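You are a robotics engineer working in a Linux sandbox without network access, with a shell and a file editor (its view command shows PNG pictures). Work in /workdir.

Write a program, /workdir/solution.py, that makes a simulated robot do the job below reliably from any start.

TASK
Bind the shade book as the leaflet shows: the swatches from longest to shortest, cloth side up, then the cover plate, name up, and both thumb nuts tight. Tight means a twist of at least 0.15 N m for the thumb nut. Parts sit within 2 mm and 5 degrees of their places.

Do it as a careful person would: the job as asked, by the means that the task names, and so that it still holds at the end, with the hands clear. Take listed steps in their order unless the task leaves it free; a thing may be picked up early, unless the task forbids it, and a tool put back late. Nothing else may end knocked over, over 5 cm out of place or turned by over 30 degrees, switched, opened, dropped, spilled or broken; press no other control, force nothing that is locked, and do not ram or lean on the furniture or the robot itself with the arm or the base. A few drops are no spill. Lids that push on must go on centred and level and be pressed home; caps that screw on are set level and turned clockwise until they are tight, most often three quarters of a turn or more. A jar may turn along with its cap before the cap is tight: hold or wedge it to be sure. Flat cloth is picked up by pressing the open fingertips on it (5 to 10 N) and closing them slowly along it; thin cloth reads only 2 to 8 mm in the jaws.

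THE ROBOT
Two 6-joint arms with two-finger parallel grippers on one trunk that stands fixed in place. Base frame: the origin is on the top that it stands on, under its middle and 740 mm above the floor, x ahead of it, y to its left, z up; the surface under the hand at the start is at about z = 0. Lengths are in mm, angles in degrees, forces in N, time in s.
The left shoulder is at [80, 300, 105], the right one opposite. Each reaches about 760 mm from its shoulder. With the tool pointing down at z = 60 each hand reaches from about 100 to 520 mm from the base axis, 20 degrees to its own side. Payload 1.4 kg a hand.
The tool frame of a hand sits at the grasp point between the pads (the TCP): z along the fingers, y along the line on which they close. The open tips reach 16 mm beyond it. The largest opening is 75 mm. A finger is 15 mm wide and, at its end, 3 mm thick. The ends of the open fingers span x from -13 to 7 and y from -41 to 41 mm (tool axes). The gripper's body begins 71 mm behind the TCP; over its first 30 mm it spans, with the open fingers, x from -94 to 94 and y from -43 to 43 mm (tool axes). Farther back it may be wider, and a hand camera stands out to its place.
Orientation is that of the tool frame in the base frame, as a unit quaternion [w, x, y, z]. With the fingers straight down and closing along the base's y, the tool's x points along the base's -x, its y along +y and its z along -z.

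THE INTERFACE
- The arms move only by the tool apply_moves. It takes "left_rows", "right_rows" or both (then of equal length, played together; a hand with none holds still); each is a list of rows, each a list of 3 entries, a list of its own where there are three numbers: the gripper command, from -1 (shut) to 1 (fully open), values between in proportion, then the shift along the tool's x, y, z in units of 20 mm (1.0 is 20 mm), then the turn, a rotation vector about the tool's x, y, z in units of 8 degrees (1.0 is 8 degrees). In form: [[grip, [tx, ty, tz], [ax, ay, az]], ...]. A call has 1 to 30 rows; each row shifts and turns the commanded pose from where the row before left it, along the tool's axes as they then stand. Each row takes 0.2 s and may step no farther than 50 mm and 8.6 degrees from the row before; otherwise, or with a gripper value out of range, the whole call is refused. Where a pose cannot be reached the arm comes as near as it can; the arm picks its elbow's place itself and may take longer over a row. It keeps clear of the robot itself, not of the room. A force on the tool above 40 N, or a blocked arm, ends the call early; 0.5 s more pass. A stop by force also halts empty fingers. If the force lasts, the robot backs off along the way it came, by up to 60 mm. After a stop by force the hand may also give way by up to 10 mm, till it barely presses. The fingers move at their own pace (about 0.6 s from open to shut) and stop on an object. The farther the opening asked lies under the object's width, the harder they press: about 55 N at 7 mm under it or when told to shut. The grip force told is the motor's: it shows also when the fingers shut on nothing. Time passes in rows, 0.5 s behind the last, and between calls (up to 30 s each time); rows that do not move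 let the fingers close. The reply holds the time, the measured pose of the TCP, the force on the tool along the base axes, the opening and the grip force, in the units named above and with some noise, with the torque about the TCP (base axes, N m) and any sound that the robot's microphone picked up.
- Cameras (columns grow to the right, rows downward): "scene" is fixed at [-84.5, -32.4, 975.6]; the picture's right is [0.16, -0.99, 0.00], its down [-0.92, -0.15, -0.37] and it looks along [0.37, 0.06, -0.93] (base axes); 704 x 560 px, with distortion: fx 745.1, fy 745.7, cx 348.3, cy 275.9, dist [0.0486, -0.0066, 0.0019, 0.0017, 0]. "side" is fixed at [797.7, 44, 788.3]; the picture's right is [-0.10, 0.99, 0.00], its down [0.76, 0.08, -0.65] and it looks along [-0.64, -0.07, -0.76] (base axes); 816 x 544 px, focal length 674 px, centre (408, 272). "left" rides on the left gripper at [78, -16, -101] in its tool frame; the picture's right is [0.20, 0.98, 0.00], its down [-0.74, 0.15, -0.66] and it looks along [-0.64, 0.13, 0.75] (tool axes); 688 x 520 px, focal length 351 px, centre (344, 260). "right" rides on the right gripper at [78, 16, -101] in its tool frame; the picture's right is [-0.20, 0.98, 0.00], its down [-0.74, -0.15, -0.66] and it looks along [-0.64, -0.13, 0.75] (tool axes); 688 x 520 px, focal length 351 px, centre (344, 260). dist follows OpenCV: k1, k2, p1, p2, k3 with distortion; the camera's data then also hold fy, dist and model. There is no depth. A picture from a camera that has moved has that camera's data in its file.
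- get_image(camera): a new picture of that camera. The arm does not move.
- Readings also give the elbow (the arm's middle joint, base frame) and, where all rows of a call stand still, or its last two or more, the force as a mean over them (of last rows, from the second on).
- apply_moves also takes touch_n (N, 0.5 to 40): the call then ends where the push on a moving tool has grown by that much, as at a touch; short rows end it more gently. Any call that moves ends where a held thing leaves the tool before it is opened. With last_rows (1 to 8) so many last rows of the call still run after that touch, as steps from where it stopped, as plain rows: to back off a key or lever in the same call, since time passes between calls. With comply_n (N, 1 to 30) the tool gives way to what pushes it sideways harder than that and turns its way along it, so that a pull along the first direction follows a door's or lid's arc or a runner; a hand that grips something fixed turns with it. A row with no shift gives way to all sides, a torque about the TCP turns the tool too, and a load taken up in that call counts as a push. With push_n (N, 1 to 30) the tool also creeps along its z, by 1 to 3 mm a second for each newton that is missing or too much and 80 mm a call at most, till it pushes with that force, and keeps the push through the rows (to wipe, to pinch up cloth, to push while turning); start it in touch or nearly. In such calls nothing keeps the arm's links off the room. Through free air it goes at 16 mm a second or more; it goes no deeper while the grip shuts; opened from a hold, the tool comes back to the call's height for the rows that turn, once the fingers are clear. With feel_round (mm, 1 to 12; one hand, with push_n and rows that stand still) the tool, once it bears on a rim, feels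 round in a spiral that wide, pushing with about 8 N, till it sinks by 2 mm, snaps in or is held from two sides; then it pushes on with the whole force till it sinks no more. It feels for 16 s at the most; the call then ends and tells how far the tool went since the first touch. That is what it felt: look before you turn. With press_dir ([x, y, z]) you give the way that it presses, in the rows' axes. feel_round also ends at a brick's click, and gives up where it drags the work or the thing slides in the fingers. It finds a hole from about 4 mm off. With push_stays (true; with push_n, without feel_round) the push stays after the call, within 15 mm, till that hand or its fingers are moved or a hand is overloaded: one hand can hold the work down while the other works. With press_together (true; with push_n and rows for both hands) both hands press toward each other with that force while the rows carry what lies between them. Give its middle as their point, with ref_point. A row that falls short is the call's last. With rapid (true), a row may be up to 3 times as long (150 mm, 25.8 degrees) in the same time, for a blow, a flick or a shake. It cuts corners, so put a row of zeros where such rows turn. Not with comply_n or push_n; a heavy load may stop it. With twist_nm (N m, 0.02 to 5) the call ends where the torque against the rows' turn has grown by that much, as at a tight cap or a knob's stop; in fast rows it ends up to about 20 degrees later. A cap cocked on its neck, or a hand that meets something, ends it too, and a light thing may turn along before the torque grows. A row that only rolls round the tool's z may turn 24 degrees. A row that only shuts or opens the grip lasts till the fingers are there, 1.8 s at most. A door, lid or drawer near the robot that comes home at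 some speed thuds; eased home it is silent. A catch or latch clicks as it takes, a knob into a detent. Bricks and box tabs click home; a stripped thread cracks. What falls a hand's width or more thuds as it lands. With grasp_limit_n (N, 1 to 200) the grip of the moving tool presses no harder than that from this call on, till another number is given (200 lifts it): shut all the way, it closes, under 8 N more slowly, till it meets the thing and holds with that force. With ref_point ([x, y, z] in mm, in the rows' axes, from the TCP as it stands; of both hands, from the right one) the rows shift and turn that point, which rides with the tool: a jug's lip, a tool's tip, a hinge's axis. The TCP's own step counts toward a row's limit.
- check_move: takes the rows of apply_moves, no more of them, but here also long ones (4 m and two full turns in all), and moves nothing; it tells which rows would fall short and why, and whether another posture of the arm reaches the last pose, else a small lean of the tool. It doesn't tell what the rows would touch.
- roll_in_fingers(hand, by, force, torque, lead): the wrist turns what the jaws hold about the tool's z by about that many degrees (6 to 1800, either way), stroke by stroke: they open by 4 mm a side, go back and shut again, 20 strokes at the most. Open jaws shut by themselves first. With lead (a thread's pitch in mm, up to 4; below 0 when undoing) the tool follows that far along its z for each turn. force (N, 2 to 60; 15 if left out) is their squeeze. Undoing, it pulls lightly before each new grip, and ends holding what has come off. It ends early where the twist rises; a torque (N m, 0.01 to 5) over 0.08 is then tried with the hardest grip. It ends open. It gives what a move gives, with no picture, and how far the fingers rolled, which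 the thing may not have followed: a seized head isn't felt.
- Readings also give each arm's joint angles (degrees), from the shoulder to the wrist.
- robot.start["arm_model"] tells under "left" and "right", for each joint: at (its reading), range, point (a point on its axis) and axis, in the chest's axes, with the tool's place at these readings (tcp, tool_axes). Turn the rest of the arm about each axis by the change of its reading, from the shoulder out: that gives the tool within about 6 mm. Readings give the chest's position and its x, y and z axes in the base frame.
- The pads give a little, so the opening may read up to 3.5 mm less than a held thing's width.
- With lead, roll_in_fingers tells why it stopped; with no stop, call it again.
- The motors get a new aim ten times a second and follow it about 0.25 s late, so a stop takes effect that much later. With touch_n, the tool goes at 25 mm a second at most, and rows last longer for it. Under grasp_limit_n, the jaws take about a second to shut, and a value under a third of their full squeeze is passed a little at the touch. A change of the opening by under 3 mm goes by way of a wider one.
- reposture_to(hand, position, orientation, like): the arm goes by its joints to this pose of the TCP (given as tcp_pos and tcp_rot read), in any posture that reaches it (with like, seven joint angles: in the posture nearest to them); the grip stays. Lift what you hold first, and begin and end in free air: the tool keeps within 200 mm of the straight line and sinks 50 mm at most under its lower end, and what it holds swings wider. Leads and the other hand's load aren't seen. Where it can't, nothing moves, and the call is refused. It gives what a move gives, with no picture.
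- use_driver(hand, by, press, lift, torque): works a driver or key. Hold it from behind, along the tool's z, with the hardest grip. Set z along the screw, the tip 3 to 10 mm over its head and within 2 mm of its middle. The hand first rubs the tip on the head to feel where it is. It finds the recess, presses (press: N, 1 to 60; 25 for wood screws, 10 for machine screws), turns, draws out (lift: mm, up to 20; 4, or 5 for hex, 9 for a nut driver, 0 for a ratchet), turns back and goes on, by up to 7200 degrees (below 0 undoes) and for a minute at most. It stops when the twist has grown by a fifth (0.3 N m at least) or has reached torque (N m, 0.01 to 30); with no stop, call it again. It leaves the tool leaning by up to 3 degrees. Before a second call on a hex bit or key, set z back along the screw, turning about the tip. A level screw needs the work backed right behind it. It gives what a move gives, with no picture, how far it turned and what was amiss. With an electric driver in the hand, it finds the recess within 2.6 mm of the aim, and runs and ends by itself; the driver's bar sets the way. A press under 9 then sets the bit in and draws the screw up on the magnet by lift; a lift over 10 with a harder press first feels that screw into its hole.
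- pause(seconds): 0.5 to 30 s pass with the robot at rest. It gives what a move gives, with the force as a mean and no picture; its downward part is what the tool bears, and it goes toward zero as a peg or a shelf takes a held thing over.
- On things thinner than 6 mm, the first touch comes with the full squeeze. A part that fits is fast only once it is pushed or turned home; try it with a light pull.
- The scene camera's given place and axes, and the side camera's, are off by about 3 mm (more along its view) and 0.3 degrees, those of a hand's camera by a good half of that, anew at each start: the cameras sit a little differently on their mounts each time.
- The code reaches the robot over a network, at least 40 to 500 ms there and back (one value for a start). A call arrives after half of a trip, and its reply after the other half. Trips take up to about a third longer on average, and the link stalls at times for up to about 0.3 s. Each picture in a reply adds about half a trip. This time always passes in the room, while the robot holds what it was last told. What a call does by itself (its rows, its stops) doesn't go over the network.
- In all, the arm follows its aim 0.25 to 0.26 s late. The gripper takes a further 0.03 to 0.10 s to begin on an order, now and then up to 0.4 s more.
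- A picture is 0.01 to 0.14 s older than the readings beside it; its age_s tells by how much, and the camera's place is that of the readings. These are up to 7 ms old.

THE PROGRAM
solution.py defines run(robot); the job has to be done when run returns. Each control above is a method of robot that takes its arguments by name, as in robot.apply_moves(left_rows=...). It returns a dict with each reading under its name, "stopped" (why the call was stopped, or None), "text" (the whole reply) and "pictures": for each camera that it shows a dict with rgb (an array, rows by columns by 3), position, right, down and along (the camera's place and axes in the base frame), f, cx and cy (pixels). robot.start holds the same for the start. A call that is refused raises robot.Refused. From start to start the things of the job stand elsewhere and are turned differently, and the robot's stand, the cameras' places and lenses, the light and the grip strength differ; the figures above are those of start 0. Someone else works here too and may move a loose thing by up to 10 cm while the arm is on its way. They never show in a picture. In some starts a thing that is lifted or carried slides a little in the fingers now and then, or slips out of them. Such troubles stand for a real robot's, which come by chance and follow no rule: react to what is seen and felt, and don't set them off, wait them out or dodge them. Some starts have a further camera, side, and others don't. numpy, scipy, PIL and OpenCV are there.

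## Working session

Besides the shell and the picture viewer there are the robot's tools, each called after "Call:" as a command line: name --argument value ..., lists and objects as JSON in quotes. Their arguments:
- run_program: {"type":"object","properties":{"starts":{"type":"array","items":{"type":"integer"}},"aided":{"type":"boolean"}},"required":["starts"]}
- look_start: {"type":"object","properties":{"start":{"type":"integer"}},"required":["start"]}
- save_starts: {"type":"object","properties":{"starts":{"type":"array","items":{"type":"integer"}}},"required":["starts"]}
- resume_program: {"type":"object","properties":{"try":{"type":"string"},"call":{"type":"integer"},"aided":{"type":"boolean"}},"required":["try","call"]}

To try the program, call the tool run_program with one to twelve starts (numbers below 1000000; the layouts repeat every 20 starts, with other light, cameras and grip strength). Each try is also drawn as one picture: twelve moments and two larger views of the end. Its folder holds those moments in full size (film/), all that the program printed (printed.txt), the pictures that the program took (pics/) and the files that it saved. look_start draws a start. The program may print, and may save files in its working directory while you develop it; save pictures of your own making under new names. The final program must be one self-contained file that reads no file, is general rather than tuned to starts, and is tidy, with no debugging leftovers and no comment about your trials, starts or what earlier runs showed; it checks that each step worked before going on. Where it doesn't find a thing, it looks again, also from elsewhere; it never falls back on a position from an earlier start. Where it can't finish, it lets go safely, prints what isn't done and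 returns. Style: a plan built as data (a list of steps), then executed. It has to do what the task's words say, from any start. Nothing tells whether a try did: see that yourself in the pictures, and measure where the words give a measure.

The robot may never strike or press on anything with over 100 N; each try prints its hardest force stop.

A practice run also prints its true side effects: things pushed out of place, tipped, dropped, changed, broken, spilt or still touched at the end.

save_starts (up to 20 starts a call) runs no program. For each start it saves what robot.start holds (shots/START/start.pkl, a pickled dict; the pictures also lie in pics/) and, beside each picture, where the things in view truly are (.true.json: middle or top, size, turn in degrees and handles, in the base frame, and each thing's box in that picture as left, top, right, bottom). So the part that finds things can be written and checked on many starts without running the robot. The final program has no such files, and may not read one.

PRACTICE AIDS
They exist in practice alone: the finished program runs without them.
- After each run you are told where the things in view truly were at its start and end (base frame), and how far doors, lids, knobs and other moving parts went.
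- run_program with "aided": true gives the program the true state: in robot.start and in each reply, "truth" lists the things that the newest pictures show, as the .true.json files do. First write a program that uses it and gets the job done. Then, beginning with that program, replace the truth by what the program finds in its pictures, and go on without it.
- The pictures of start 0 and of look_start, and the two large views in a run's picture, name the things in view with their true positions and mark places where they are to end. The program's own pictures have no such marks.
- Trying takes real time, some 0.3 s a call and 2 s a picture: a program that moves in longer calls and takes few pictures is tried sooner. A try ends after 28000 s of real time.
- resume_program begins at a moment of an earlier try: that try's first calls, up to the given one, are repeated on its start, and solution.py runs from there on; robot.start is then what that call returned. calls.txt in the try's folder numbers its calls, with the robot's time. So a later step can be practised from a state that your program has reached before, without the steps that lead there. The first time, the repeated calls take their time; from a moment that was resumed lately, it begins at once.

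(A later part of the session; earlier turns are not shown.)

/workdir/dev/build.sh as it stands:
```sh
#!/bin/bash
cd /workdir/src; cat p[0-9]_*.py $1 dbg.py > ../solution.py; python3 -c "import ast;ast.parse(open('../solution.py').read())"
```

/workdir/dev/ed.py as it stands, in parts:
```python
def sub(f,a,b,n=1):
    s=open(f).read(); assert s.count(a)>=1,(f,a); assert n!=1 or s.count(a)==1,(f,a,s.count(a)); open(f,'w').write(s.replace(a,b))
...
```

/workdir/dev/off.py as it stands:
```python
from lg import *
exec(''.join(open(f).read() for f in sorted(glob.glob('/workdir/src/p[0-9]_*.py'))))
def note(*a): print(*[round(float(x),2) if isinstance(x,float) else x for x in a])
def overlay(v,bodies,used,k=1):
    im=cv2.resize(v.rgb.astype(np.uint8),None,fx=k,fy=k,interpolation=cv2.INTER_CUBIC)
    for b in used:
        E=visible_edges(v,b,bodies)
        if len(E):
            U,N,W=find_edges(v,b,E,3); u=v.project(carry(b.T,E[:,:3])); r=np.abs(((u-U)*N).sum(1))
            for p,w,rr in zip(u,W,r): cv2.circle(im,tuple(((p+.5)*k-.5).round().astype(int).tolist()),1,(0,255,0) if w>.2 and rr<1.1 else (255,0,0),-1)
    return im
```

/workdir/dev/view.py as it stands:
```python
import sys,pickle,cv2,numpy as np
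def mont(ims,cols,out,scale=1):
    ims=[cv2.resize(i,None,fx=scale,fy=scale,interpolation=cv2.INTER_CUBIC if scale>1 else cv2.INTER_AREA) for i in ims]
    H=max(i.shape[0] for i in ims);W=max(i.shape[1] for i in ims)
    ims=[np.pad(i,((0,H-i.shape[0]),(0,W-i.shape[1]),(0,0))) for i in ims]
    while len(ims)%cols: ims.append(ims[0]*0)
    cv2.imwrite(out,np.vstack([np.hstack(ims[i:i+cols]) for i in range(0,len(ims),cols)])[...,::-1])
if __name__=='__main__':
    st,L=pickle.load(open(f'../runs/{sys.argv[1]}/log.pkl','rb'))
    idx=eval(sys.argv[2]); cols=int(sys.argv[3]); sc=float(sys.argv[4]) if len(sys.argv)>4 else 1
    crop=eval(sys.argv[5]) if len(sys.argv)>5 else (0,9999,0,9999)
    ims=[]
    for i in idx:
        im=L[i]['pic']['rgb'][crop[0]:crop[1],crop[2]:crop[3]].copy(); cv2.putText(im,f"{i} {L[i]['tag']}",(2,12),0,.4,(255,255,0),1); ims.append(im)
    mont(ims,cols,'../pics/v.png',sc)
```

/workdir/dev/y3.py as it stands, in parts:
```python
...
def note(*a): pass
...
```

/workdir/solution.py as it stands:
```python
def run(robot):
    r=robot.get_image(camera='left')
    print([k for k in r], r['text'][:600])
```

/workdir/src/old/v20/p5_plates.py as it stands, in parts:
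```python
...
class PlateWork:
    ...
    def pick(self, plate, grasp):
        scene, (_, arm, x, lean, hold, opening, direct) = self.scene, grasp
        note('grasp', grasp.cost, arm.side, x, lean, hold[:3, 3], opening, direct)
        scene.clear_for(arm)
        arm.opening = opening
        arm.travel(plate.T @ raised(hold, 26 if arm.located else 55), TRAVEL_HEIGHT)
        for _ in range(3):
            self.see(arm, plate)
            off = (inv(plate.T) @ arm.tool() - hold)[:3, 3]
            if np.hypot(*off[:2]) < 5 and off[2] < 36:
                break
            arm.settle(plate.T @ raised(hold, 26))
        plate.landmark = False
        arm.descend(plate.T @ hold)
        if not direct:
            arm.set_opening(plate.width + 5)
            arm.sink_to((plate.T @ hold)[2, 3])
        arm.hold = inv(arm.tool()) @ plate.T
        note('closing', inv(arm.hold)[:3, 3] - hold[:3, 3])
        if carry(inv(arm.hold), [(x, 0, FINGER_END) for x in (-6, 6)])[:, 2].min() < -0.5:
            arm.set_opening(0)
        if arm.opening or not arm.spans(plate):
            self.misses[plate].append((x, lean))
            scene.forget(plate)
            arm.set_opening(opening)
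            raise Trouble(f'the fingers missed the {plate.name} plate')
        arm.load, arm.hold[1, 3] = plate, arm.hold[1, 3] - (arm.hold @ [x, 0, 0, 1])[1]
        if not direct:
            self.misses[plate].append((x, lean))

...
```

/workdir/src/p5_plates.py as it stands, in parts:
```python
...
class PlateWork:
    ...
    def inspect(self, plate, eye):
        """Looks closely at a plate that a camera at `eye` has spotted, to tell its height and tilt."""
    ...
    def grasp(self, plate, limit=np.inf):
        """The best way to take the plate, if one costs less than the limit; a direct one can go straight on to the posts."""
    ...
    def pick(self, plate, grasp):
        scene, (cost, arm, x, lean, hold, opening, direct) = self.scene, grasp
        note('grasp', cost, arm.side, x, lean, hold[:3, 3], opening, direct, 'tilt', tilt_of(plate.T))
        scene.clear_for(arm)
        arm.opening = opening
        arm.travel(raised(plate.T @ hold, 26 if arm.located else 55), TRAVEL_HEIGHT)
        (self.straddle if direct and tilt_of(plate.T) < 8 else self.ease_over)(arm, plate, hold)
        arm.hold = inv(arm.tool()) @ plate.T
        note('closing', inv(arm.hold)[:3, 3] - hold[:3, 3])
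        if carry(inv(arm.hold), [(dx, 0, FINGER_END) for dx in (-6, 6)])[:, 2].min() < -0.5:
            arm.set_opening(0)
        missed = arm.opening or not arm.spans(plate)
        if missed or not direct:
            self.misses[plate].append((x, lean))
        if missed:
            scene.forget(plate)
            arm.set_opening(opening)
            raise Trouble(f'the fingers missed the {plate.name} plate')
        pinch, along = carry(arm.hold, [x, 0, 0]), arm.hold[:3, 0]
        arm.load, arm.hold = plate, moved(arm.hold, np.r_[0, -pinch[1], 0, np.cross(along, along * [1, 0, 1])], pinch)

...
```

```bash
cd /workdir/src; cat p6_nuts.py
```

```text
# ---------------------------------------------------------------- the nuts

TIGHT = 0.25  # N m beyond the arm's friction, which leaves a margin over the 0.15 that are asked for
BEARING, SEATED, JAMMED = 0.08, 0.35, 0.65  # N m: the nut meets the cover; a long stroke is broken off; a short one is
TWIST_PER_DEGREE = 0.005  # how fast the twist grows once a nut bears on the cover
STROKE, SHORT_STROKE = 120.0, 30.0
NUT_OPENING = 42.0
LEANS = (-44.0, 48.0)  # how far the hand can lean either way with its fingertips on the board
PINCHES = np.array([(x, 0, z) for x in np.arange(-9.5, 7, 2) for z in np.arange(8.5, 17, 2)])


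def pinching(point, heading, lean):
    R = hand_axes(heading, lean)
    return pose(R, point - R @ NUT_PINCH)


def bite(pinches, axis):
    """How far within the pads' outline a nut's rim lies, at each of these places between them."""
    x, _, z = (pinches + np.array([-4.5, -2, 0, 2, 4.5])[:, None, None] * axis).T
    return np.sort(np.min([FINGER_END - z, 5.5 - x, 0.77 * (x + 6.3 + 0.82 * (FINGER_END - z))], 0))[:, -2]


class NutWork:
    """Takes a nut from wherever it lies, stands it upright if need be, and screws it on a post."""

    def __init__(self, scene):
        self.scene = scene

    def tip(self, post):
        return carry(self.scene.back.T, [POSTS[post], 0, POST_HEIGHT])

    def loose(self):
        return [body for body in self.scene.known if isinstance(body, Nut) and body not in self.scene.mounted.values()]

    def rays(self, view):
        """The rays to those brass patches that may be loose nuts, with the places that they point at and their sizes."""
        scene, found = self.scene, []
        yellow = scene.plates['yellow']
        strip = carry(yellow.T, list(itertools.product((yellow.tail - 3, yellow.tail + 25), (-31, 31), (-3, 1))))
        for ray, area in brass_blobs(view, strip):
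            points = on_ray(view.eye, ray, np.arange(66.0, 8, -1)[:, None])
            point = points[(room(points - UP * NUT_BOTTOM, [scene.fixtures, scene.board, scene.back, *scene.stack]) < 0.5).argmax()]
            size = area * (np.linalg.norm(point - view.eye) / view.f[0]) ** 2
            if (90 < size < 1400 and TABLE[0] < point[0] < TABLE[1] and TABLE[2] < point[1] < TABLE[3]
                    and not hidden(point[None], view.eye, [scene.leaflet])[0]
                    and all(np.linalg.norm(np.cross(self.tip(post) - view.eye, ray)) > (17 if post in scene.mounted else 8 * (size < 250))
                            for post in POSTS)):
                found.append((ray, point, size))
        return found

    def made_out(self, view, nut):
        """Fits the nut in a close picture; tells whether it is there."""
        before = nut.T
        for ray, _, _ in sorted(self.rays(view), key=lambda r: np.linalg.norm(r[1] - before[:3, 3]))[:2]:
            share = fit_nut(view, nut, ray, [body for body in self.scene.others(nut) if not isinstance(body, Nut)])
            note('nut', share, nut.T[:3, 3], tilt_of(nut.T), bearing_of(nut.T[:3, 2]))
            if share > 0.55:
                for twin in self.loose():
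                    if twin is not nut and np.linalg.norm((twin.T - nut.T)[:3, 3]) < 14:
                        self.scene.forget(twin)
                return True
        nut.T = before
        return False

    def find(self):
        """Gives a loose nut that has been made out from close by."""
        scene = self.scene
        for view in scene.searching():
            for nut in self.loose():
                scene.forget(nut)
            for _, point, size in sorted(self.rays(view), key=lambda f: abs(f[2] - 480))[:3]:
                note('nut spot', point, size)
                scene.known.append(Nut())
                scene.known[-1].T = level(*point)
            for nut in self.loose():
                if any(self.made_out(close, nut) for close in itertools.islice(scene.close_views(nut.T[:3, 3], 70), 2)):
                    return nut
                scene.forget(nut)
        raise Trouble('no loose nut is in sight')

    def see(self, arm, nut):
        if not self.made_out(self.scene.look(arm), nut) and not any(
                self.made_out(close, nut) for close in itertools.islice(self.scene.close_views(nut.T[:3, 3], 70), 1)):
            self.scene.forget(nut)
            raise Trouble('the nut is not where it was')

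    def sweeps(self, post):
        """For each arm and lean that can turn a nut on this post: the headings at which a stroke starts and ends."""
        point, found = self.tip(post) + UP * 14, {}
        for arm in self.scene.arms:
            bearing = bearing_of(point[:2] - arm.chain.foot)
            for lean in (15, 20, 25, 30):
                ends = []
                for sign in (1, -1):
                    q, end = None, 0
                    for turn in range(0, int(STROKE / 2) + 11, 10):
                        q = arm.solve(pinching(point, bearing + sign * turn, lean), q)
                        if q is None or q[2] < np.radians(45):
                            break
                        end = min(turn, STROKE / 2)
                    ends.append(bearing + sign * end)
                if ends[0] - ends[1] >= 0.8 * STROKE:
                    found[arm, lean] = ends
        if not found:
            raise Trouble(f'no hand reaches the {post} post')
        note('sweeps', post, [(a.side, l, round(e[0] - e[1])) for (a, l), e in found.items()])
        return found

    def attitudes(self, nut, sweeps):
        """The hands' attitudes that put the pads on the nut's rim, with their costs: regrips cost the most."""
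        point, axis, tilt = nut.T[:3, 3], nut.T[:3, 2], tilt_of(nut.T)
        for arm in self.scene.arms:
            bearing, distance = bearing_of(point[:2] - arm.chain.foot), np.linalg.norm(point[:2] - arm.chain.foot)
            for heading in bearing_of(axis) * (tilt % 175 > 5) + np.arange(0, 360, 15) if distance < 600 else ():
                turn = abs((heading - bearing + 180) % 360 - 180)
                for bank, lean in itertools.product((0, -12, 12, -24, 24), (-40, -32, -22, -10, 5, 15, 20, 25, 30, 38, 45)):
                    R = rot(UP * np.radians(heading)) @ rot([np.radians(bank), 0, 0]) @ hand_axes(0, lean)
                    skew, upright = abs(90 - angle(R[:, 1], axis)), lean_for(inv(pose(R)) @ nut.T)
                    left = abs(upright - np.clip(upright, *LEANS))
                    regrips = 0 if tilt < 12 and (arm, lean) in sweeps else 1 + (left > 26) + (left > 101)
                    if skew < 26 and turn < 140:
                        yield (100 * regrips + 1.5 * (left - 45 * (regrips - 1)) * (0 < regrips < 3) + 1.5 * skew + 0.5 * abs(bank)
                               + 0.1 * turn + 0.3 * abs(lean - 10) + 0.3 * max(0.0, distance - 430), arm, R)

    def hover(self, arm, nut, tool, opening):
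        """The pose from which the hand sees the nut and comes down to it most freely, or None."""
        options = []
        for slant in (0, 15, -15, 30, -30, 45, -45, 60, -60):
            way = rot(tool[:3, 1] * np.radians(slant)) @ -tool[:3, 2]
            eye = (tool @ arm.camera)[:3, 3] + 32 * way
            if way[2] > 0.65 and not hidden(nut.T[None, :3, 3] + UP * 2, eye, self.scene.others(nut))[0]:
                free = self.scene.hand_room(tool, opening + 2, nut, np.outer((6, 12, 20), way)).min()
                options.append((min(free, 6) - 0.01 * abs(slant), pose(t=32 * way) @ tool))
        options = [T for free, T in sorted(options, key=lambda o: -o[0]) if free > 0]
        return next((T for need in (SELF_ROOM, 5) for T in options if arm.suits(T, opening, need)), None)

    def pinches(self, arm, nut, R):
        """For each opening, the best pose in the attitude R that has the nut between the pads, with its cost."""
        tool = pose(R, nut.T[:3, 3] - R @ NUT_PINCH)
        depth = bite(PINCHES, R.T @ nut.T[:3, 2])
        shifts, depth = (NUT_PINCH - PINCHES[depth > 1.5]) @ R.T, depth[depth > 1.5]
        cost = 6 * np.maximum(0, 5.5 - depth) + np.linalg.norm(shifts, axis=1) + sum(
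            25 + 40 * (np.linalg.norm(rotvec(R @ missed.T)) < 0.4) for by, missed in nut.misses if by is arm)
        q = arm.chain.solve(tool)
        for opening in (NUT_OPENING, 35.0) if q is not None else ():
            own = arm.self_room(q, opening, shifts)
            if own.max() > -4:
                free, aside = self.scene.hand_room(tool, opening + 2, nut, np.vstack([shifts, shifts + 3 * UP])).reshape(2, -1)
                total = np.where((own > -4) & (free > 0), cost + 2 * (NUT_OPENING - opening) + 5 * np.maximum(0, 2 - free)
                                 + 5 * np.maximum(0, 5 - aside) + 10 * np.maximum(0, SELF_ROOM - own), np.inf)
                if total.min() < np.inf:
                    yield total.min(), pose(t=shifts[total.argmin()]) @ tool, opening

    def grasp(self, nut, sweeps):
        """The best way to take the nut: the arm, the tool's pose, the pose to come from, and the opening."""
        queue = sorted((cost, i, 0.0, arm, R) for i, (cost, arm, R) in enumerate(self.attitudes(nut, sweeps)))
        refused = []
        while queue:
            cost, i, opening, arm, tool = heapq.heappop(queue)
            if refused.count(arm) > 15:
                continue
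            if not opening:
                for more, T, opening in self.pinches(arm, nut, tool):
                    heapq.heappush(queue, (cost + more, i, opening, arm, T))
            elif arm.suits(tool, opening, -6):
                hover = self.hover(arm, nut, tool, opening)
                if hover is None:
                    continue
                self.scene.clear_for(arm)
                arm.opening = opening
                with contextlib.suppress(Trouble):
                    if arm.reaches(arm.way_to(hover, TRAVEL_HEIGHT) + [arm.joints_for(T) for T in (tool, raised(tool, -7))]):
                        note('grasp', cost, arm.side, tool[:3, 3], 'lean', lean_for(inv(tool)), 'heading', heading_of(tool), 'bank', 90 - angle(tool[:3, 1], UP), 'pinch', carry(inv(tool), nut.T[:3, 3]), opening, 'own', arm.self_room(arm.joints_for(tool)), 'free', self.scene.hand_room(tool, opening + 2, nut), 'hover', (inv(tool) @ hover)[:3, 3])
                        return arm, tool, hover, opening
                    refused.append(arm)
        raise Trouble('no hand can get at the nut')

    def pick(self, nut, sweeps):
        scene = self.scene
        for _ in range(5):
            arm, tool, hover, opening = self.grasp(nut, sweeps)
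            planned, step = nut.T, motion(arm.tool(), hover, hover[:3, 3])
            arm.travel(hover, TRAVEL_HEIGHT * (np.linalg.norm(step * [1, 1, 0, 90, 90, 90]) > 30))
            hover = arm.tool()
            self.see(arm, nut)
            if (angle(planned[:3, 2], nut.T[:3, 2]) < 12 and np.linalg.norm((nut.T - planned)[:3, 3]) < 5
                    and np.linalg.norm((arm.tool() - hover)[:3, 3]) < 15):
                break
            if np.linalg.norm((nut.T - planned)[:3, 3]) < 2:
                nut.misses.append((arm, tool[:3, :3]))
        else:
            raise Trouble('the nut cannot be made out for sure')
        tool[:3, 3] += (nut.T - planned)[:3, 3]
        arm.descend(tool)
        hold = inv(arm.tool()) @ nut.T
        note('closing', hold[:3, 3] - carry(inv(tool), nut.T[:3, 3]))
        if bite(hold[None, :3, 3], hold[:3, 2])[0] > 0.5:
            arm.set_opening(0)
        if arm.opening or not arm.spans(nut):
            nut.misses.append((arm, tool[:3, :3]))
            arm.opening = opening
            arm.glide(hover, 12)
            self.see(arm, nut)
            return None
        arm.load, arm.hold = nut, pose(hand_axes(0, lean_for(hold)).T, hold[:3, 3] * [1, 0, 1])
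        arm.glide(raised(arm.tool(), 14), 7)
        scene.look(arm)
        return arm

    def berth(self, arm):
        """The tool's pose that sets the held nut down on the board as upright as can be, where it can be taken again."""
        scene, nut, upright = self.scene, arm.load, lean_for(arm.hold)
        spots = carry(scene.board.T, [(x, y, 0) for x in range(-120, 121, 20) for y in range(-280, 281, 20)])
        ring = np.array([(r * np.cos(a), r * np.sin(a), 6) for a in np.arange(16) * np.pi / 8 for r in (17, 34)])
        spots = sorted((p for p in spots if room(p + ring, scene.others(nut)).min() > 4),
                       key=lambda p: max(np.linalg.norm(p[:2] - a.chain.foot) for a in scene.arms)
                       + abs(np.linalg.norm(p[:2] - arm.chain.foot) - 280) + 0.3 * abs(p[0] - scene.board.T[0, 3]))
        for lean, spot, turn in itertools.product(np.clip(upright, *LEANS) * np.array([1, 0.92, 0.8, 0.5]), spots, (0, -45, 45, -85, 85)):
            heading = bearing_of(spot[:2] - arm.chain.foot) + turn
            tool = pose(hand_axes(heading, lean))
            tool[:3, 3] = spot + UP * Nut.rest(tilt_of(tool @ arm.hold)) - (tool @ arm.hold)[:3, 3]
            poses = [tool] + [pinching(spot + UP * NUT_RADIUS, heading, -35 * np.sign(lean))] * int(abs(upright - lean) > 45)
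            if (all(scene.hand_room(raised(T, 3), NUT_OPENING + 2, nut) > 0 for T in poses)
                    and all(arm.suits(raised(T, dz), NUT_OPENING, SELF_ROOM) for T in poses for dz in (0, 25))):
                return tool
        raise Trouble('there is no free spot for the nut')

    def put_back(self, arm):
        scene, nut, tool = self.scene, arm.load, self.berth(arm)
        arm.travel(raised(tool, 22), TRAVEL_HEIGHT)
        scene.look(arm)
        tool[2, 3] += BOARD_TOP + Nut.rest(tilt_of(tool @ arm.hold)) - (tool @ arm.hold)[2, 3]
        arm.descend(raised(tool, -1))
        note('set down', arm.held()[:3, 3], tilt_of(arm.held()))
        nut.T, nut.misses = arm.held(), []
        arm.let_go(32)
        self.see(arm, nut)

    @staticmethod
    def ready(arm, sweeps):
        """Whether the arm holds the nut firmly, and upright at a lean that suits the post."""
        return (any(arm is a and -3.5 < lean_for(arm.hold) - lean < 6 for a, lean in sweeps)
                and bite(arm.hold[None, :3, 3], arm.hold[:3, 2])[0] > 2.5)

    def fetch(self, nut, sweeps):
        """Gives the arm that ends holding the nut ready for the post."""
        for _ in range(8):
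            arm = self.pick(nut, sweeps)
            if arm:
                if self.ready(arm, sweeps):
                    return arm
                self.put_back(arm)
        raise Trouble('the nut does not come to stand upright')

    def start(self, arm, post, sweeps):
        """Sets the held nut on the post and gives it its first turn."""
        scene, heading = self.scene, bearing_of(self.tip(post)[:2] - arm.chain.foot)
        arm.hold = pose(hand_axes(0, lean_for(arm.hold)).T, arm.hold[:3, 3])
        meet = level(POSTS[post], 0, POST_HEIGHT + NUT_BOTTOM - 1, heading - yaw_of(scene.back.T))
        scene.thread(arm, meet, 0, 1.5, lambda: self.ready(arm, sweeps))
        scene.mounted[post], arm.load = arm.load, None
        arm.swivel(self.tip(post) + UP, arm.hold[:3, 3], lean_for(arm.hold), heading_of(arm.tool()), heading - 45, 0)
        note('started', arm.held()[:3, 3] - self.tip(post))
        arm.let_go(28)

    def height(self, arm, post):
        """Looks how far the nut on the post stands over the cover; None where the picture does not tell."""
        scene, nut, view = self.scene, self.scene.mounted[post], self.scene.look(arm)
        scene.refit_book(view)
        seat, trials = carry(scene.stack[-1].T, [POSTS[post], 0, NUT_BOTTOM]), []
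        for dz in (0, 4.5, 10):
            nut.T = level(*seat + UP * dz)
            share = Fit(view, scene.known, [nut], {nut: spread((0.6, 0.6, 3, 1, 1, 1))}, (8, 5, 3, 2)).share()
            trials.append((share, nut.T))
        share, T = max(trials, key=lambda t: t[0])
        note('on post', share, T[:3, 3] - seat, tilt_of(T))
        nut.T = level(*seat + UP * 2)
        return T[2, 3] - seat[2] if share > 0.45 else None

    def tighten(self, post, sweeps):
        """Turns the nut down, stroke by stroke, until the wrist feels it tight."""
        scene, nut = self.scene, self.scene.mounted[post]
        (arm, lean), (start, end) = max(sweeps.items(), key=lambda s: s[1][0] - s[1][1] - s[0][1]
                                        - 0.05 * np.linalg.norm(self.tip(post)[:2] - s[0][0].chain.foot) + 10 * (not s[0][0].parked))
        scene.clear_for(arm)
        arm.opening = NUT_OPENING
        arm.travel(raised(pinching(self.tip(post), start, lean), 30), TRAVEL_HEIGHT)
        self.height(arm, post)
        point, bias = self.tip(post) + UP * 2, np.zeros(3)
        arm.descend(pinching(point, start, lean))
        for _ in range(32):
            before, turn, limit = nut.twist, start - end, SEATED
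            if before > BEARING:
                turn, limit = SHORT_STROKE + max(0.0, TIGHT - before) / TWIST_PER_DEGREE, JAMMED
            try:
                arm.swivel(point + bias * [0.5, 0.5, 1], NUT_PINCH, lean, start, start - turn, 0, slack=np.inf, twist_nm=limit)
                nut.twist = arm.torque[2] - np.median(nut.torques)
                nut.torques.append(arm.torque[2])
            except Stopped as stop:
                if 'torque' not in str(stop):
                    raise
                nut.twist = limit
            if not arm.spans(nut):
                scene.forget(nut)
                raise Trouble(f'the fingers find no nut on the {post} post')
            nut.turned += start - heading_of(arm.tool())
            note('stroke', nut.turned, nut.twist, arm.torque, arm.gap, carry(arm.tool(), NUT_PINCH) - point, bias, np.degrees(arm.command - arm.joints))
            if nut.twist > TIGHT and before > TIGHT / 2:
                arm.let_go(30)
                height = self.height(arm, post)
                if nut.turned < 1700 and (height is None or height > 2):
                    raise Trouble(f'the {post} nut is stuck above the cover')
                return
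            arm.swivel(point + bias, NUT_PINCH, lean, heading_of(arm.tool()), start, NUT_OPENING)
            bias -= 0.5 * np.clip(carry(arm.tool(), NUT_PINCH) - point, -4, 4)
        raise Trouble(f'the {post} nut does not get tight')

    def fasten(self, post):
        scene, sweeps = self.scene, self.sweeps(post)
        while post not in scene.mounted:
            nut = self.find()
            under = [p for p in POSTS if p not in scene.mounted and np.linalg.norm((nut.T[:3, 3] - self.tip(p))[:2]) < 9]
            if under and tilt_of(nut.T) < 15:
                scene.mounted[under[0]] = nut
            else:
                self.start(self.fetch(nut, sweeps), post, sweeps)
        self.tighten(post, sweeps)
```

```bash
cd /workdir/dev; cat z8.py; cat z9.py; cat ov.py; cat lg.py | head -40
```

```text
from ov import *
out={}
for run,ps in [('021_start109',range(2,64))]+[(f'021_start{s}',range(3,45,4)) for s in (100,101,102,103,104,106,108,110,111)]:
    L=load(run)
    for p in ps:
        l=L[p]
        if 'tool' not in l: continue
        B=bodies_of(l); v=view_of(l); used=[b for b in B if b.name not in('nut',l['load'])]
        v.T=moved(v.T,np.r_[0.8,-0.8,0.6,np.radians([0.2,-0.2,0.2])],v.pivot); T0=l['T']
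        f=Fit(v,B,used,{v:spread((2,2,2,.6,.6,.6))},(8,5,3,2)); out[run,p]=(f.share(),f.total(),motion(T0,v.T,v.pivot)[:3])
pickle.dump(out,open(sys.argv[1],'wb'))
import pickle,sys,numpy as np
np.set_printoptions(precision=2,suppress=True)
a,b=(pickle.load(open(f,'rb')) for f in sys.argv[1:3])
for k in a:
    if abs(a[k][0]-b[k][0])>0.07 or np.abs(a[k][2]-b[k][2]).max()>0.3 or b[k][0]<0.55: print(k,'%.2f %.0f -> %.2f %.0f'%(*a[k][:2],*b[k][:2]),a[k][2],b[k][2])
print(np.mean([a[k][0] for k in a]),np.mean([b[k][0] for k in a]))
from off import *
import sys
def bodies_of(l):
    out=[]
    for n,T in l['bodies']:
        b={'board':Board,'back':Back,'posts':Posts,'nut':Nut}[n]() if n not in LENGTH else Plate(n); b.T=T; out.append(b)
    return out
def view_of(l):
    v=View(pic(l)); v.T=l['T'].copy()
    if 'tool' in l: v.cover_gripper(l['tool'],l['gap']); v.pivot=l['tool'][:3,3]
    return v
if __name__=='__main__':
    ims=[]
    for a in sys.argv[2:]:
        run,ps=a.split(':'); L=load(run)
        for p in ps.split(','):
            l=L[int(p)]; B=bodies_of(l); im=overlay(view_of(l),B,B); cv2.putText(im,f'{run[-3:]} p{p}',(5,20),0,0.7,(255,255,0),2); ims.append(cv2.resize(im,(688,520)))
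    mont(ims,int(sys.argv[1]),'/workdir/pics/v.png',1)
import pickle,json,time,sys,glob,os
import cv2, numpy as np
from view import mont
np.set_printoptions(precision=2,suppress=True,linewidth=220)
def load(run):
    d=f'/workdir/runs/{run}'; _,L=pickle.load(open(d+'/log.pkl','rb'))
    F=sorted(f for f in glob.glob(d+'/pics/*.png'))
    for l in L: l['file']=None
    F=sorted((f for f in F if not os.path.basename(f).startswith('000')),key=lambda f:int(os.path.basename(f).split('_')[0]))
    F=F[len(F)-len(L):] if len(F)>len(L) else F
    for l,f in zip(L,F):
        assert l['cam'] in os.path.basename(f),(l['tag'],f); l['file']=f
    return L
def img(l): return cv2.imread(l['file'])[...,::-1].copy()
def pic(l): return dict(l['pic'],rgb=img(l))
if __name__=='__main__':
    L=load(sys.argv[1]); idx=eval(sys.argv[2]); cols=int(sys.argv[3]); sc=float(sys.argv[4]) if len(sys.argv)>4 else 1
    crop=eval(sys.argv[5]) if len(sys.argv)>5 else (0,9999,0,9999)
    ims=[]
    for i in idx:
        im=img(L[i])[crop[0]:crop[1],crop[2]:crop[3]].copy(); cv2.putText(im,f"p{i}",(2,12),0,.45,(255,0,255),1); ims.append(im)
    mont(ims,cols,'/workdir/pics/v.png',sc)
```

```bash
cd /workdir/dev; grep -v "CHECK " ../runs/021_start109/out.txt | grep "look l" | cut -c1-200 | head -50; python3 ov.py 3 021_start109:39,57,59
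```

```text
[26|p6|48s]   look l  [415.9 269.8  84.8] d [ 5.5  5.  -0.8] [-0.7 -0.2  0.1] sd [0.22 0.18 0.25] boa21/52 red94/121 bla96/111
[28|p7|52s]   look l  [412.5 263.8  58.9] d [-0.1  0.1 -0.2] [ 0.1 -0.   0.1] sd [0.18 0.1  0.17] boa9/52 red101/127 bla72/85
[34|p8|66s]   look l  [414.  -14.   81.7] d [1.2 2.  0.5] [ 0.2 -0.1 -0.1] sd [0.16 0.14 0.09] boa14/30 gre87/116 bla53/95 yel113/121 held 0.77 [-7.8 -0.2  7.1] 16.7 gap 54.8
[38|p9|70s]   look l  [413.3 -16.9  81.8] d [-0.1 -0.4  0.2] [ 0.  -0.  -0.1] sd [0.15 0.14 0.09] boa15/30 gre80/116 bla54/91 yel112/120 held 0.79 [-7.5 -0.1  6.8] 16.8 gap 54.8
[44|p10|78s]   look l  [412.6 -15.8  99.5] d [ 0.3 -0.1  0.8] [-0.1 -0.2  0.1] sd [0.17 0.11 0.1 ] boa33/56 pos45/50 gre77/117 bla61/104 yel110/116
[46|p11|83s]   look l  [411.5  85.8  54.8] d [-0.2  0.9 -0.4] [-0.1  0.2  0. ] sd [0.1  0.07 0.07] boa27/73 pos42/47 red52/56 gre113/129 bla72/82
[50|p12|92s]   look l  [413.3 -15.9  80.6] d [ 0.2  0.4 -0.2] [ 0.1 -0.1 -0. ] sd [0.18 0.24 0.16] boa20/57 bla57/91 yel116/120 held 0.9 [-7.5  0.1  8.6] 16.7 gap 54.6
[56|p13|100s]   look l  [411.5 -14.8  97.6] d [ 0.5 -0.9  0.2] [ 0.  -0.1  0. ] sd [0.17 0.11 0.11] boa35/84 pos44/50 bla60/103 yel104/116
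[58|p14|106s]   look l  [444.5 172.   56.5] d [-0.6 -1.3  0. ] [-0.1  0.  -0.2] sd [0.21 0.09 0.2 ] boa45/95 bla111/129
[63|p15|116s]   look l  [408.7 -15.4  81.4] d [-0.3  0.4 -0.8] [0. 0. 0.] sd [0.4  0.24 0.49] boa11/96 yel118/123 held 0.81 [-9.  -0.3  8.9] 16.8 gap 54.7
[68|p16|121s]   look l  [412.3 -16.5  78.9] d [0.2 0.2 0.1] [-0.1 -0.   0. ] sd [0.35 0.21 0.37] boa20/97 yel115/120 held 0.87 [-9.  -0.3  8.9] 16.8 gap 54.7
[75|p17|130s]   look l  [410.7 -15.   97.3] d [ 0.1 -0.5 -0. ] [-0.1 -0.1  0. ] sd [0.28 0.15 0.31] boa30/121 pos46/50 yel103/116
[119|p27|209s]   look l  [253.9 175.1  56.4] d [-1.2 -1.1 -1.4] [ 0.3  0.4 -0.4] sd [0.12 0.09 0.17] boa49/194 pin8/12 tea122/137
[124|p28|220s]   look l UNSURE [408.5 -13.4  74.3] d [-0.6  0.  -0.7] [-0.  -0.  -0.1] sd [0.65 0.16 0.32] boa47/132 pin11/11 held 0.88 [-9.5 -0.3  5.2] 16.2 gap 54.8
[126|p29|222s]   look l UNSURE [406.6 -11.6  97.2] d [-0.  -0.2 -0. ] [-0.1 -0.1  0. ] sd [0.69 0.18 0.42] boa56/141 pin11/11 held 0.8 [-9.5 -0.3  5.2] 16.3 gap 54.8
[128|p30|228s]   look l UNSURE [253.5 173.8  50.5] d [-0.2  0.4 -0.8] [0.1 0.1 0. ] sd [0.28 0.43 0.28] boa39/145 pos9/11 pin22/34 held 0.79 [-8.8 -0.2  4.9] 16.0 gap 54.8
[138|p31|247s]   look l UNSURE [251.8 176.   57.6] d [0.  0.8 0.7] [ 0.3 -0.3 -0.2] sd [0.33 0.46 0.37] boa51/197 pin8/14
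[143|p32|258s]   look l UNSURE [410.  -15.   81.1] d [-0.   0.5 -0.2] [-0.1 -0.1  0. ] sd [0.67 0.16 0.36] boa54/135 pin10/10 held 0.71 [-8.2  0.2  5.5] 16.2 gap 54.9
[145|p33|260s]   look l UNSURE [409.4 -14.7  96.9] d [0.2 0.6 0.3] [-0.1 -0.1  0. ] sd [0.69 0.24 0.45] boa53/142 pin10/10 held 0.77 [-8.9  0.1  5.9] 16.4 gap 54.9
[147|p34|266s]   look l UNSURE [254.6 175.2  51.7] d [-1.2 -0.3 -0.7] [ 0.   0.1 -0.2] sd [0.44 0.43 0.38] boa35/140 pos22/25 pin21/39 held 0.8 [-8.3  0.2  5.6] 16.2 gap 54.9
[155|p35|283s]   look l UNSURE [252.1 178.9  55.3] d [0.9 0.6 0.7] [ 0.3 -0.2 -0. ] sd [0.36 0.39 0.32] boa61/202 pin8/11
[160|p36|294s]   look l UNSURE [411.2 -12.8  71.9] d [-0.3  0.3 -0.5] [-0.1 -0.   0. ] sd [0.66 0.18 0.37] boa52/131 held 0.75 [-6.9  0.3  3.5] 16.2 gap 55.1
[162|p37|296s]   look l UNSURE [411.5  -9.8  94.7] d [-0.5 -1.3 -0.6] [ 0.   0.1 -0. ] sd [0.72 0.2  0.43] boa49/141 pin9/9 held 0.74 [-5.5  0.2  2.2] 17.2 gap 55.1
[164|p38|303s]   look l UNSURE [258.8 174.7  49.6] d [-1.1 -0.7 -0.6] [ 0.1  0.1 -0.2] sd [0.53 0.5  0.44] boa34/135 pos25/27 pin23/43 held 0.75 [-6.9  0.4  3.6] 16.1 gap 55.1
[174|p39|322s]   look l UNSURE [252.4 176.9  58. ] d [0.9 0.1 3. ] [-0.1 -0.4  0.1] sd [0.18 0.39 0.34] boa88/199 pos7/19 pin0/17
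[179|p40|333s]   look l  [414.  -12.9  81.6] d [-0.2  0.8 -0.2] [-0. -0.  0.] sd [0.65 0.15 0.34] boa57/136 pin11/11 held 0.87 [-9.1  0.2  6.4] 16.3 gap 54.5
[183|p41|341s]   look l  [410.4 -15.6  81.8] d [-0.1  0.3 -0.1] [-0.  -0.1 -0.1] sd [0.64 0.16 0.33] boa57/140 pin11/11 held 0.83 [-9.2  0.1  6.6] 16.2 gap 54.5
[193|p42|356s]   look l  [409.4 -13.5  96.7] d [-0.6 -1.2  0.1] [-0.1 -0.2 -0.1] sd [0.39 0.17 0.45] boa81/161 pos44/50
[335|p57|714s]   look l UNSURE [172.5 -47.   50.5] d [ 0.  -0.1  0.1] [-0. -0.  0.] sd [0.53 0.32 0.95] boa13/75 blu3/16
[338|p58|721s]   look l UNSURE [174.7 -49.   49. ] d [-0.7 -1.   0.8] [-0.1  0.  -0.1] sd [0.41 0.27 0.64] boa15/75 blu4/18
[342|p59|727s]   look l UNSURE [168.8 -46.8  31. ] d [ 0.4 -0.2 -0.2] [0. 0. 0.] sd [0.48 0.29 0.74] boa12/71 blu4/18 held 0.97 [-1.1  0.1 10. ] 17.0 gap 22.4
[345|p60|737s]   look l  [386.9 -10.4  88.4] d [-0.8  0.9 -0.5] [ 0.1 -0.1  0.1] sd [0.13 0.18 0.28] boa102/207 pos3/21 yel6/9 pin18/23 tea19/23 held 0.88 [-1.   0.1 10. ] 16.6 gap 22.4
[347|p61|741s]   look l  [388.3 -11.3  85.7] d [-1.2 -0.6 -0.3] [ 0.1  0.  -0. ] sd [0.15 0.19 0.28] boa96/211 pos7/15 pin16/22 tea18/23 held 0.94 [-1.   0.2 10. ] 16.1 gap 22.4
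[355|p62|750s]   look l  [391.7 -12.4  86.2] d [ 0.7  1.1 -0.1] [ 0.  -0.1  0. ] sd [0.14 0.19 0.23] boa157/218 pos6/23 pin14/18 tea19/23 cov4/9 held 0.97 [-1.   0.2  9.9] 15.7 gap 22.4
[369|p63|775s]   look l UNSURE [390.1 -14.8 102.1] d [-1.5 -0.7  0.1] [-0.1 -0.1  0. ] sd [0.18 0.21 0.38] boa56/168 pos2/14 pin12/17 tea18/23 cov8/15
[451|p64|1010s]   look l  [387.9 -13.2  98. ] d [-0.3  0.2 -0.1] [ 0.   0.1 -0.1] sd [0.17 0.13 0.33] boa93/190 pin18/19 tea17/23 cov13/29
```

View /workdir/pics/v.png

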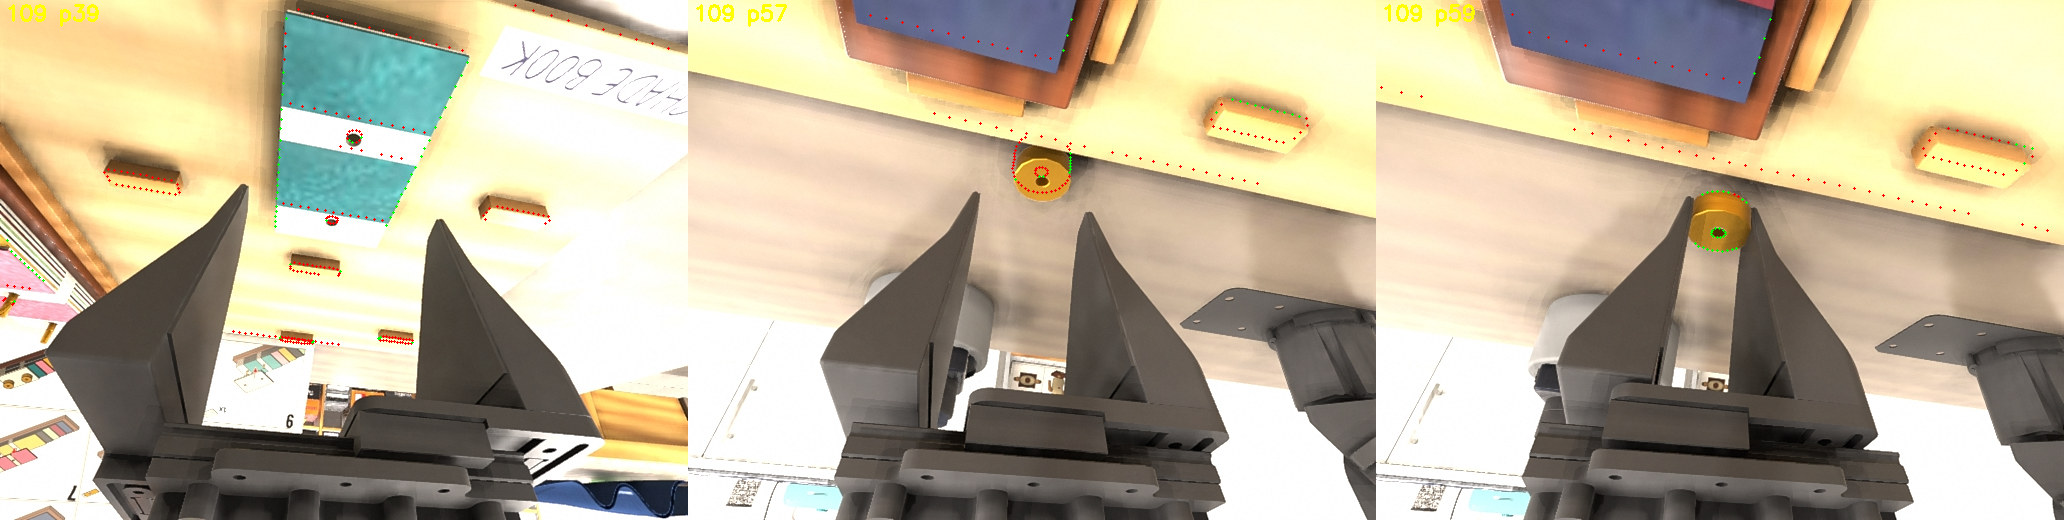

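```bash
cd /workdir/src; mkdir -p old/v21; cp p*.py old/v21/; PYTHONPATH=../dev python3 - <<'E'
from ed import *
import inspect,ed
print(inspect.getsource(ed))
E
```

```text
def sub(f,a,b,n=1):
    s=open(f).read(); assert s.count(a)>=1,(f,a); assert n!=1 or s.count(a)==1,(f,a,s.count(a)); open(f,'w').write(s.replace(a,b))
def between(f,a,b,new):
    s=open(f).read(); assert s.count(a)==1,(f,a,s.count(a)); i=s.index(a); j=s.index(b,i) if b else len(s); open(f,'w').write(s[:i]+new+s[j:])
```

```bash
cd /workdir/src; PYTHONPATH=../dev python3 - <<'E'
from ed import *
sub('p5_plates.py',"scene, (cost, arm, x, lean, hold, opening, direct) = self.scene, grasp\n        note('grasp', cost,","scene, (_, arm, x, lean, hold, opening, direct) = self.scene, grasp\n        note('grasp', grasp.cost,")
E
../dev/build.sh; wc -l ../solution.py
```

```text
2004 ../solution.py
```

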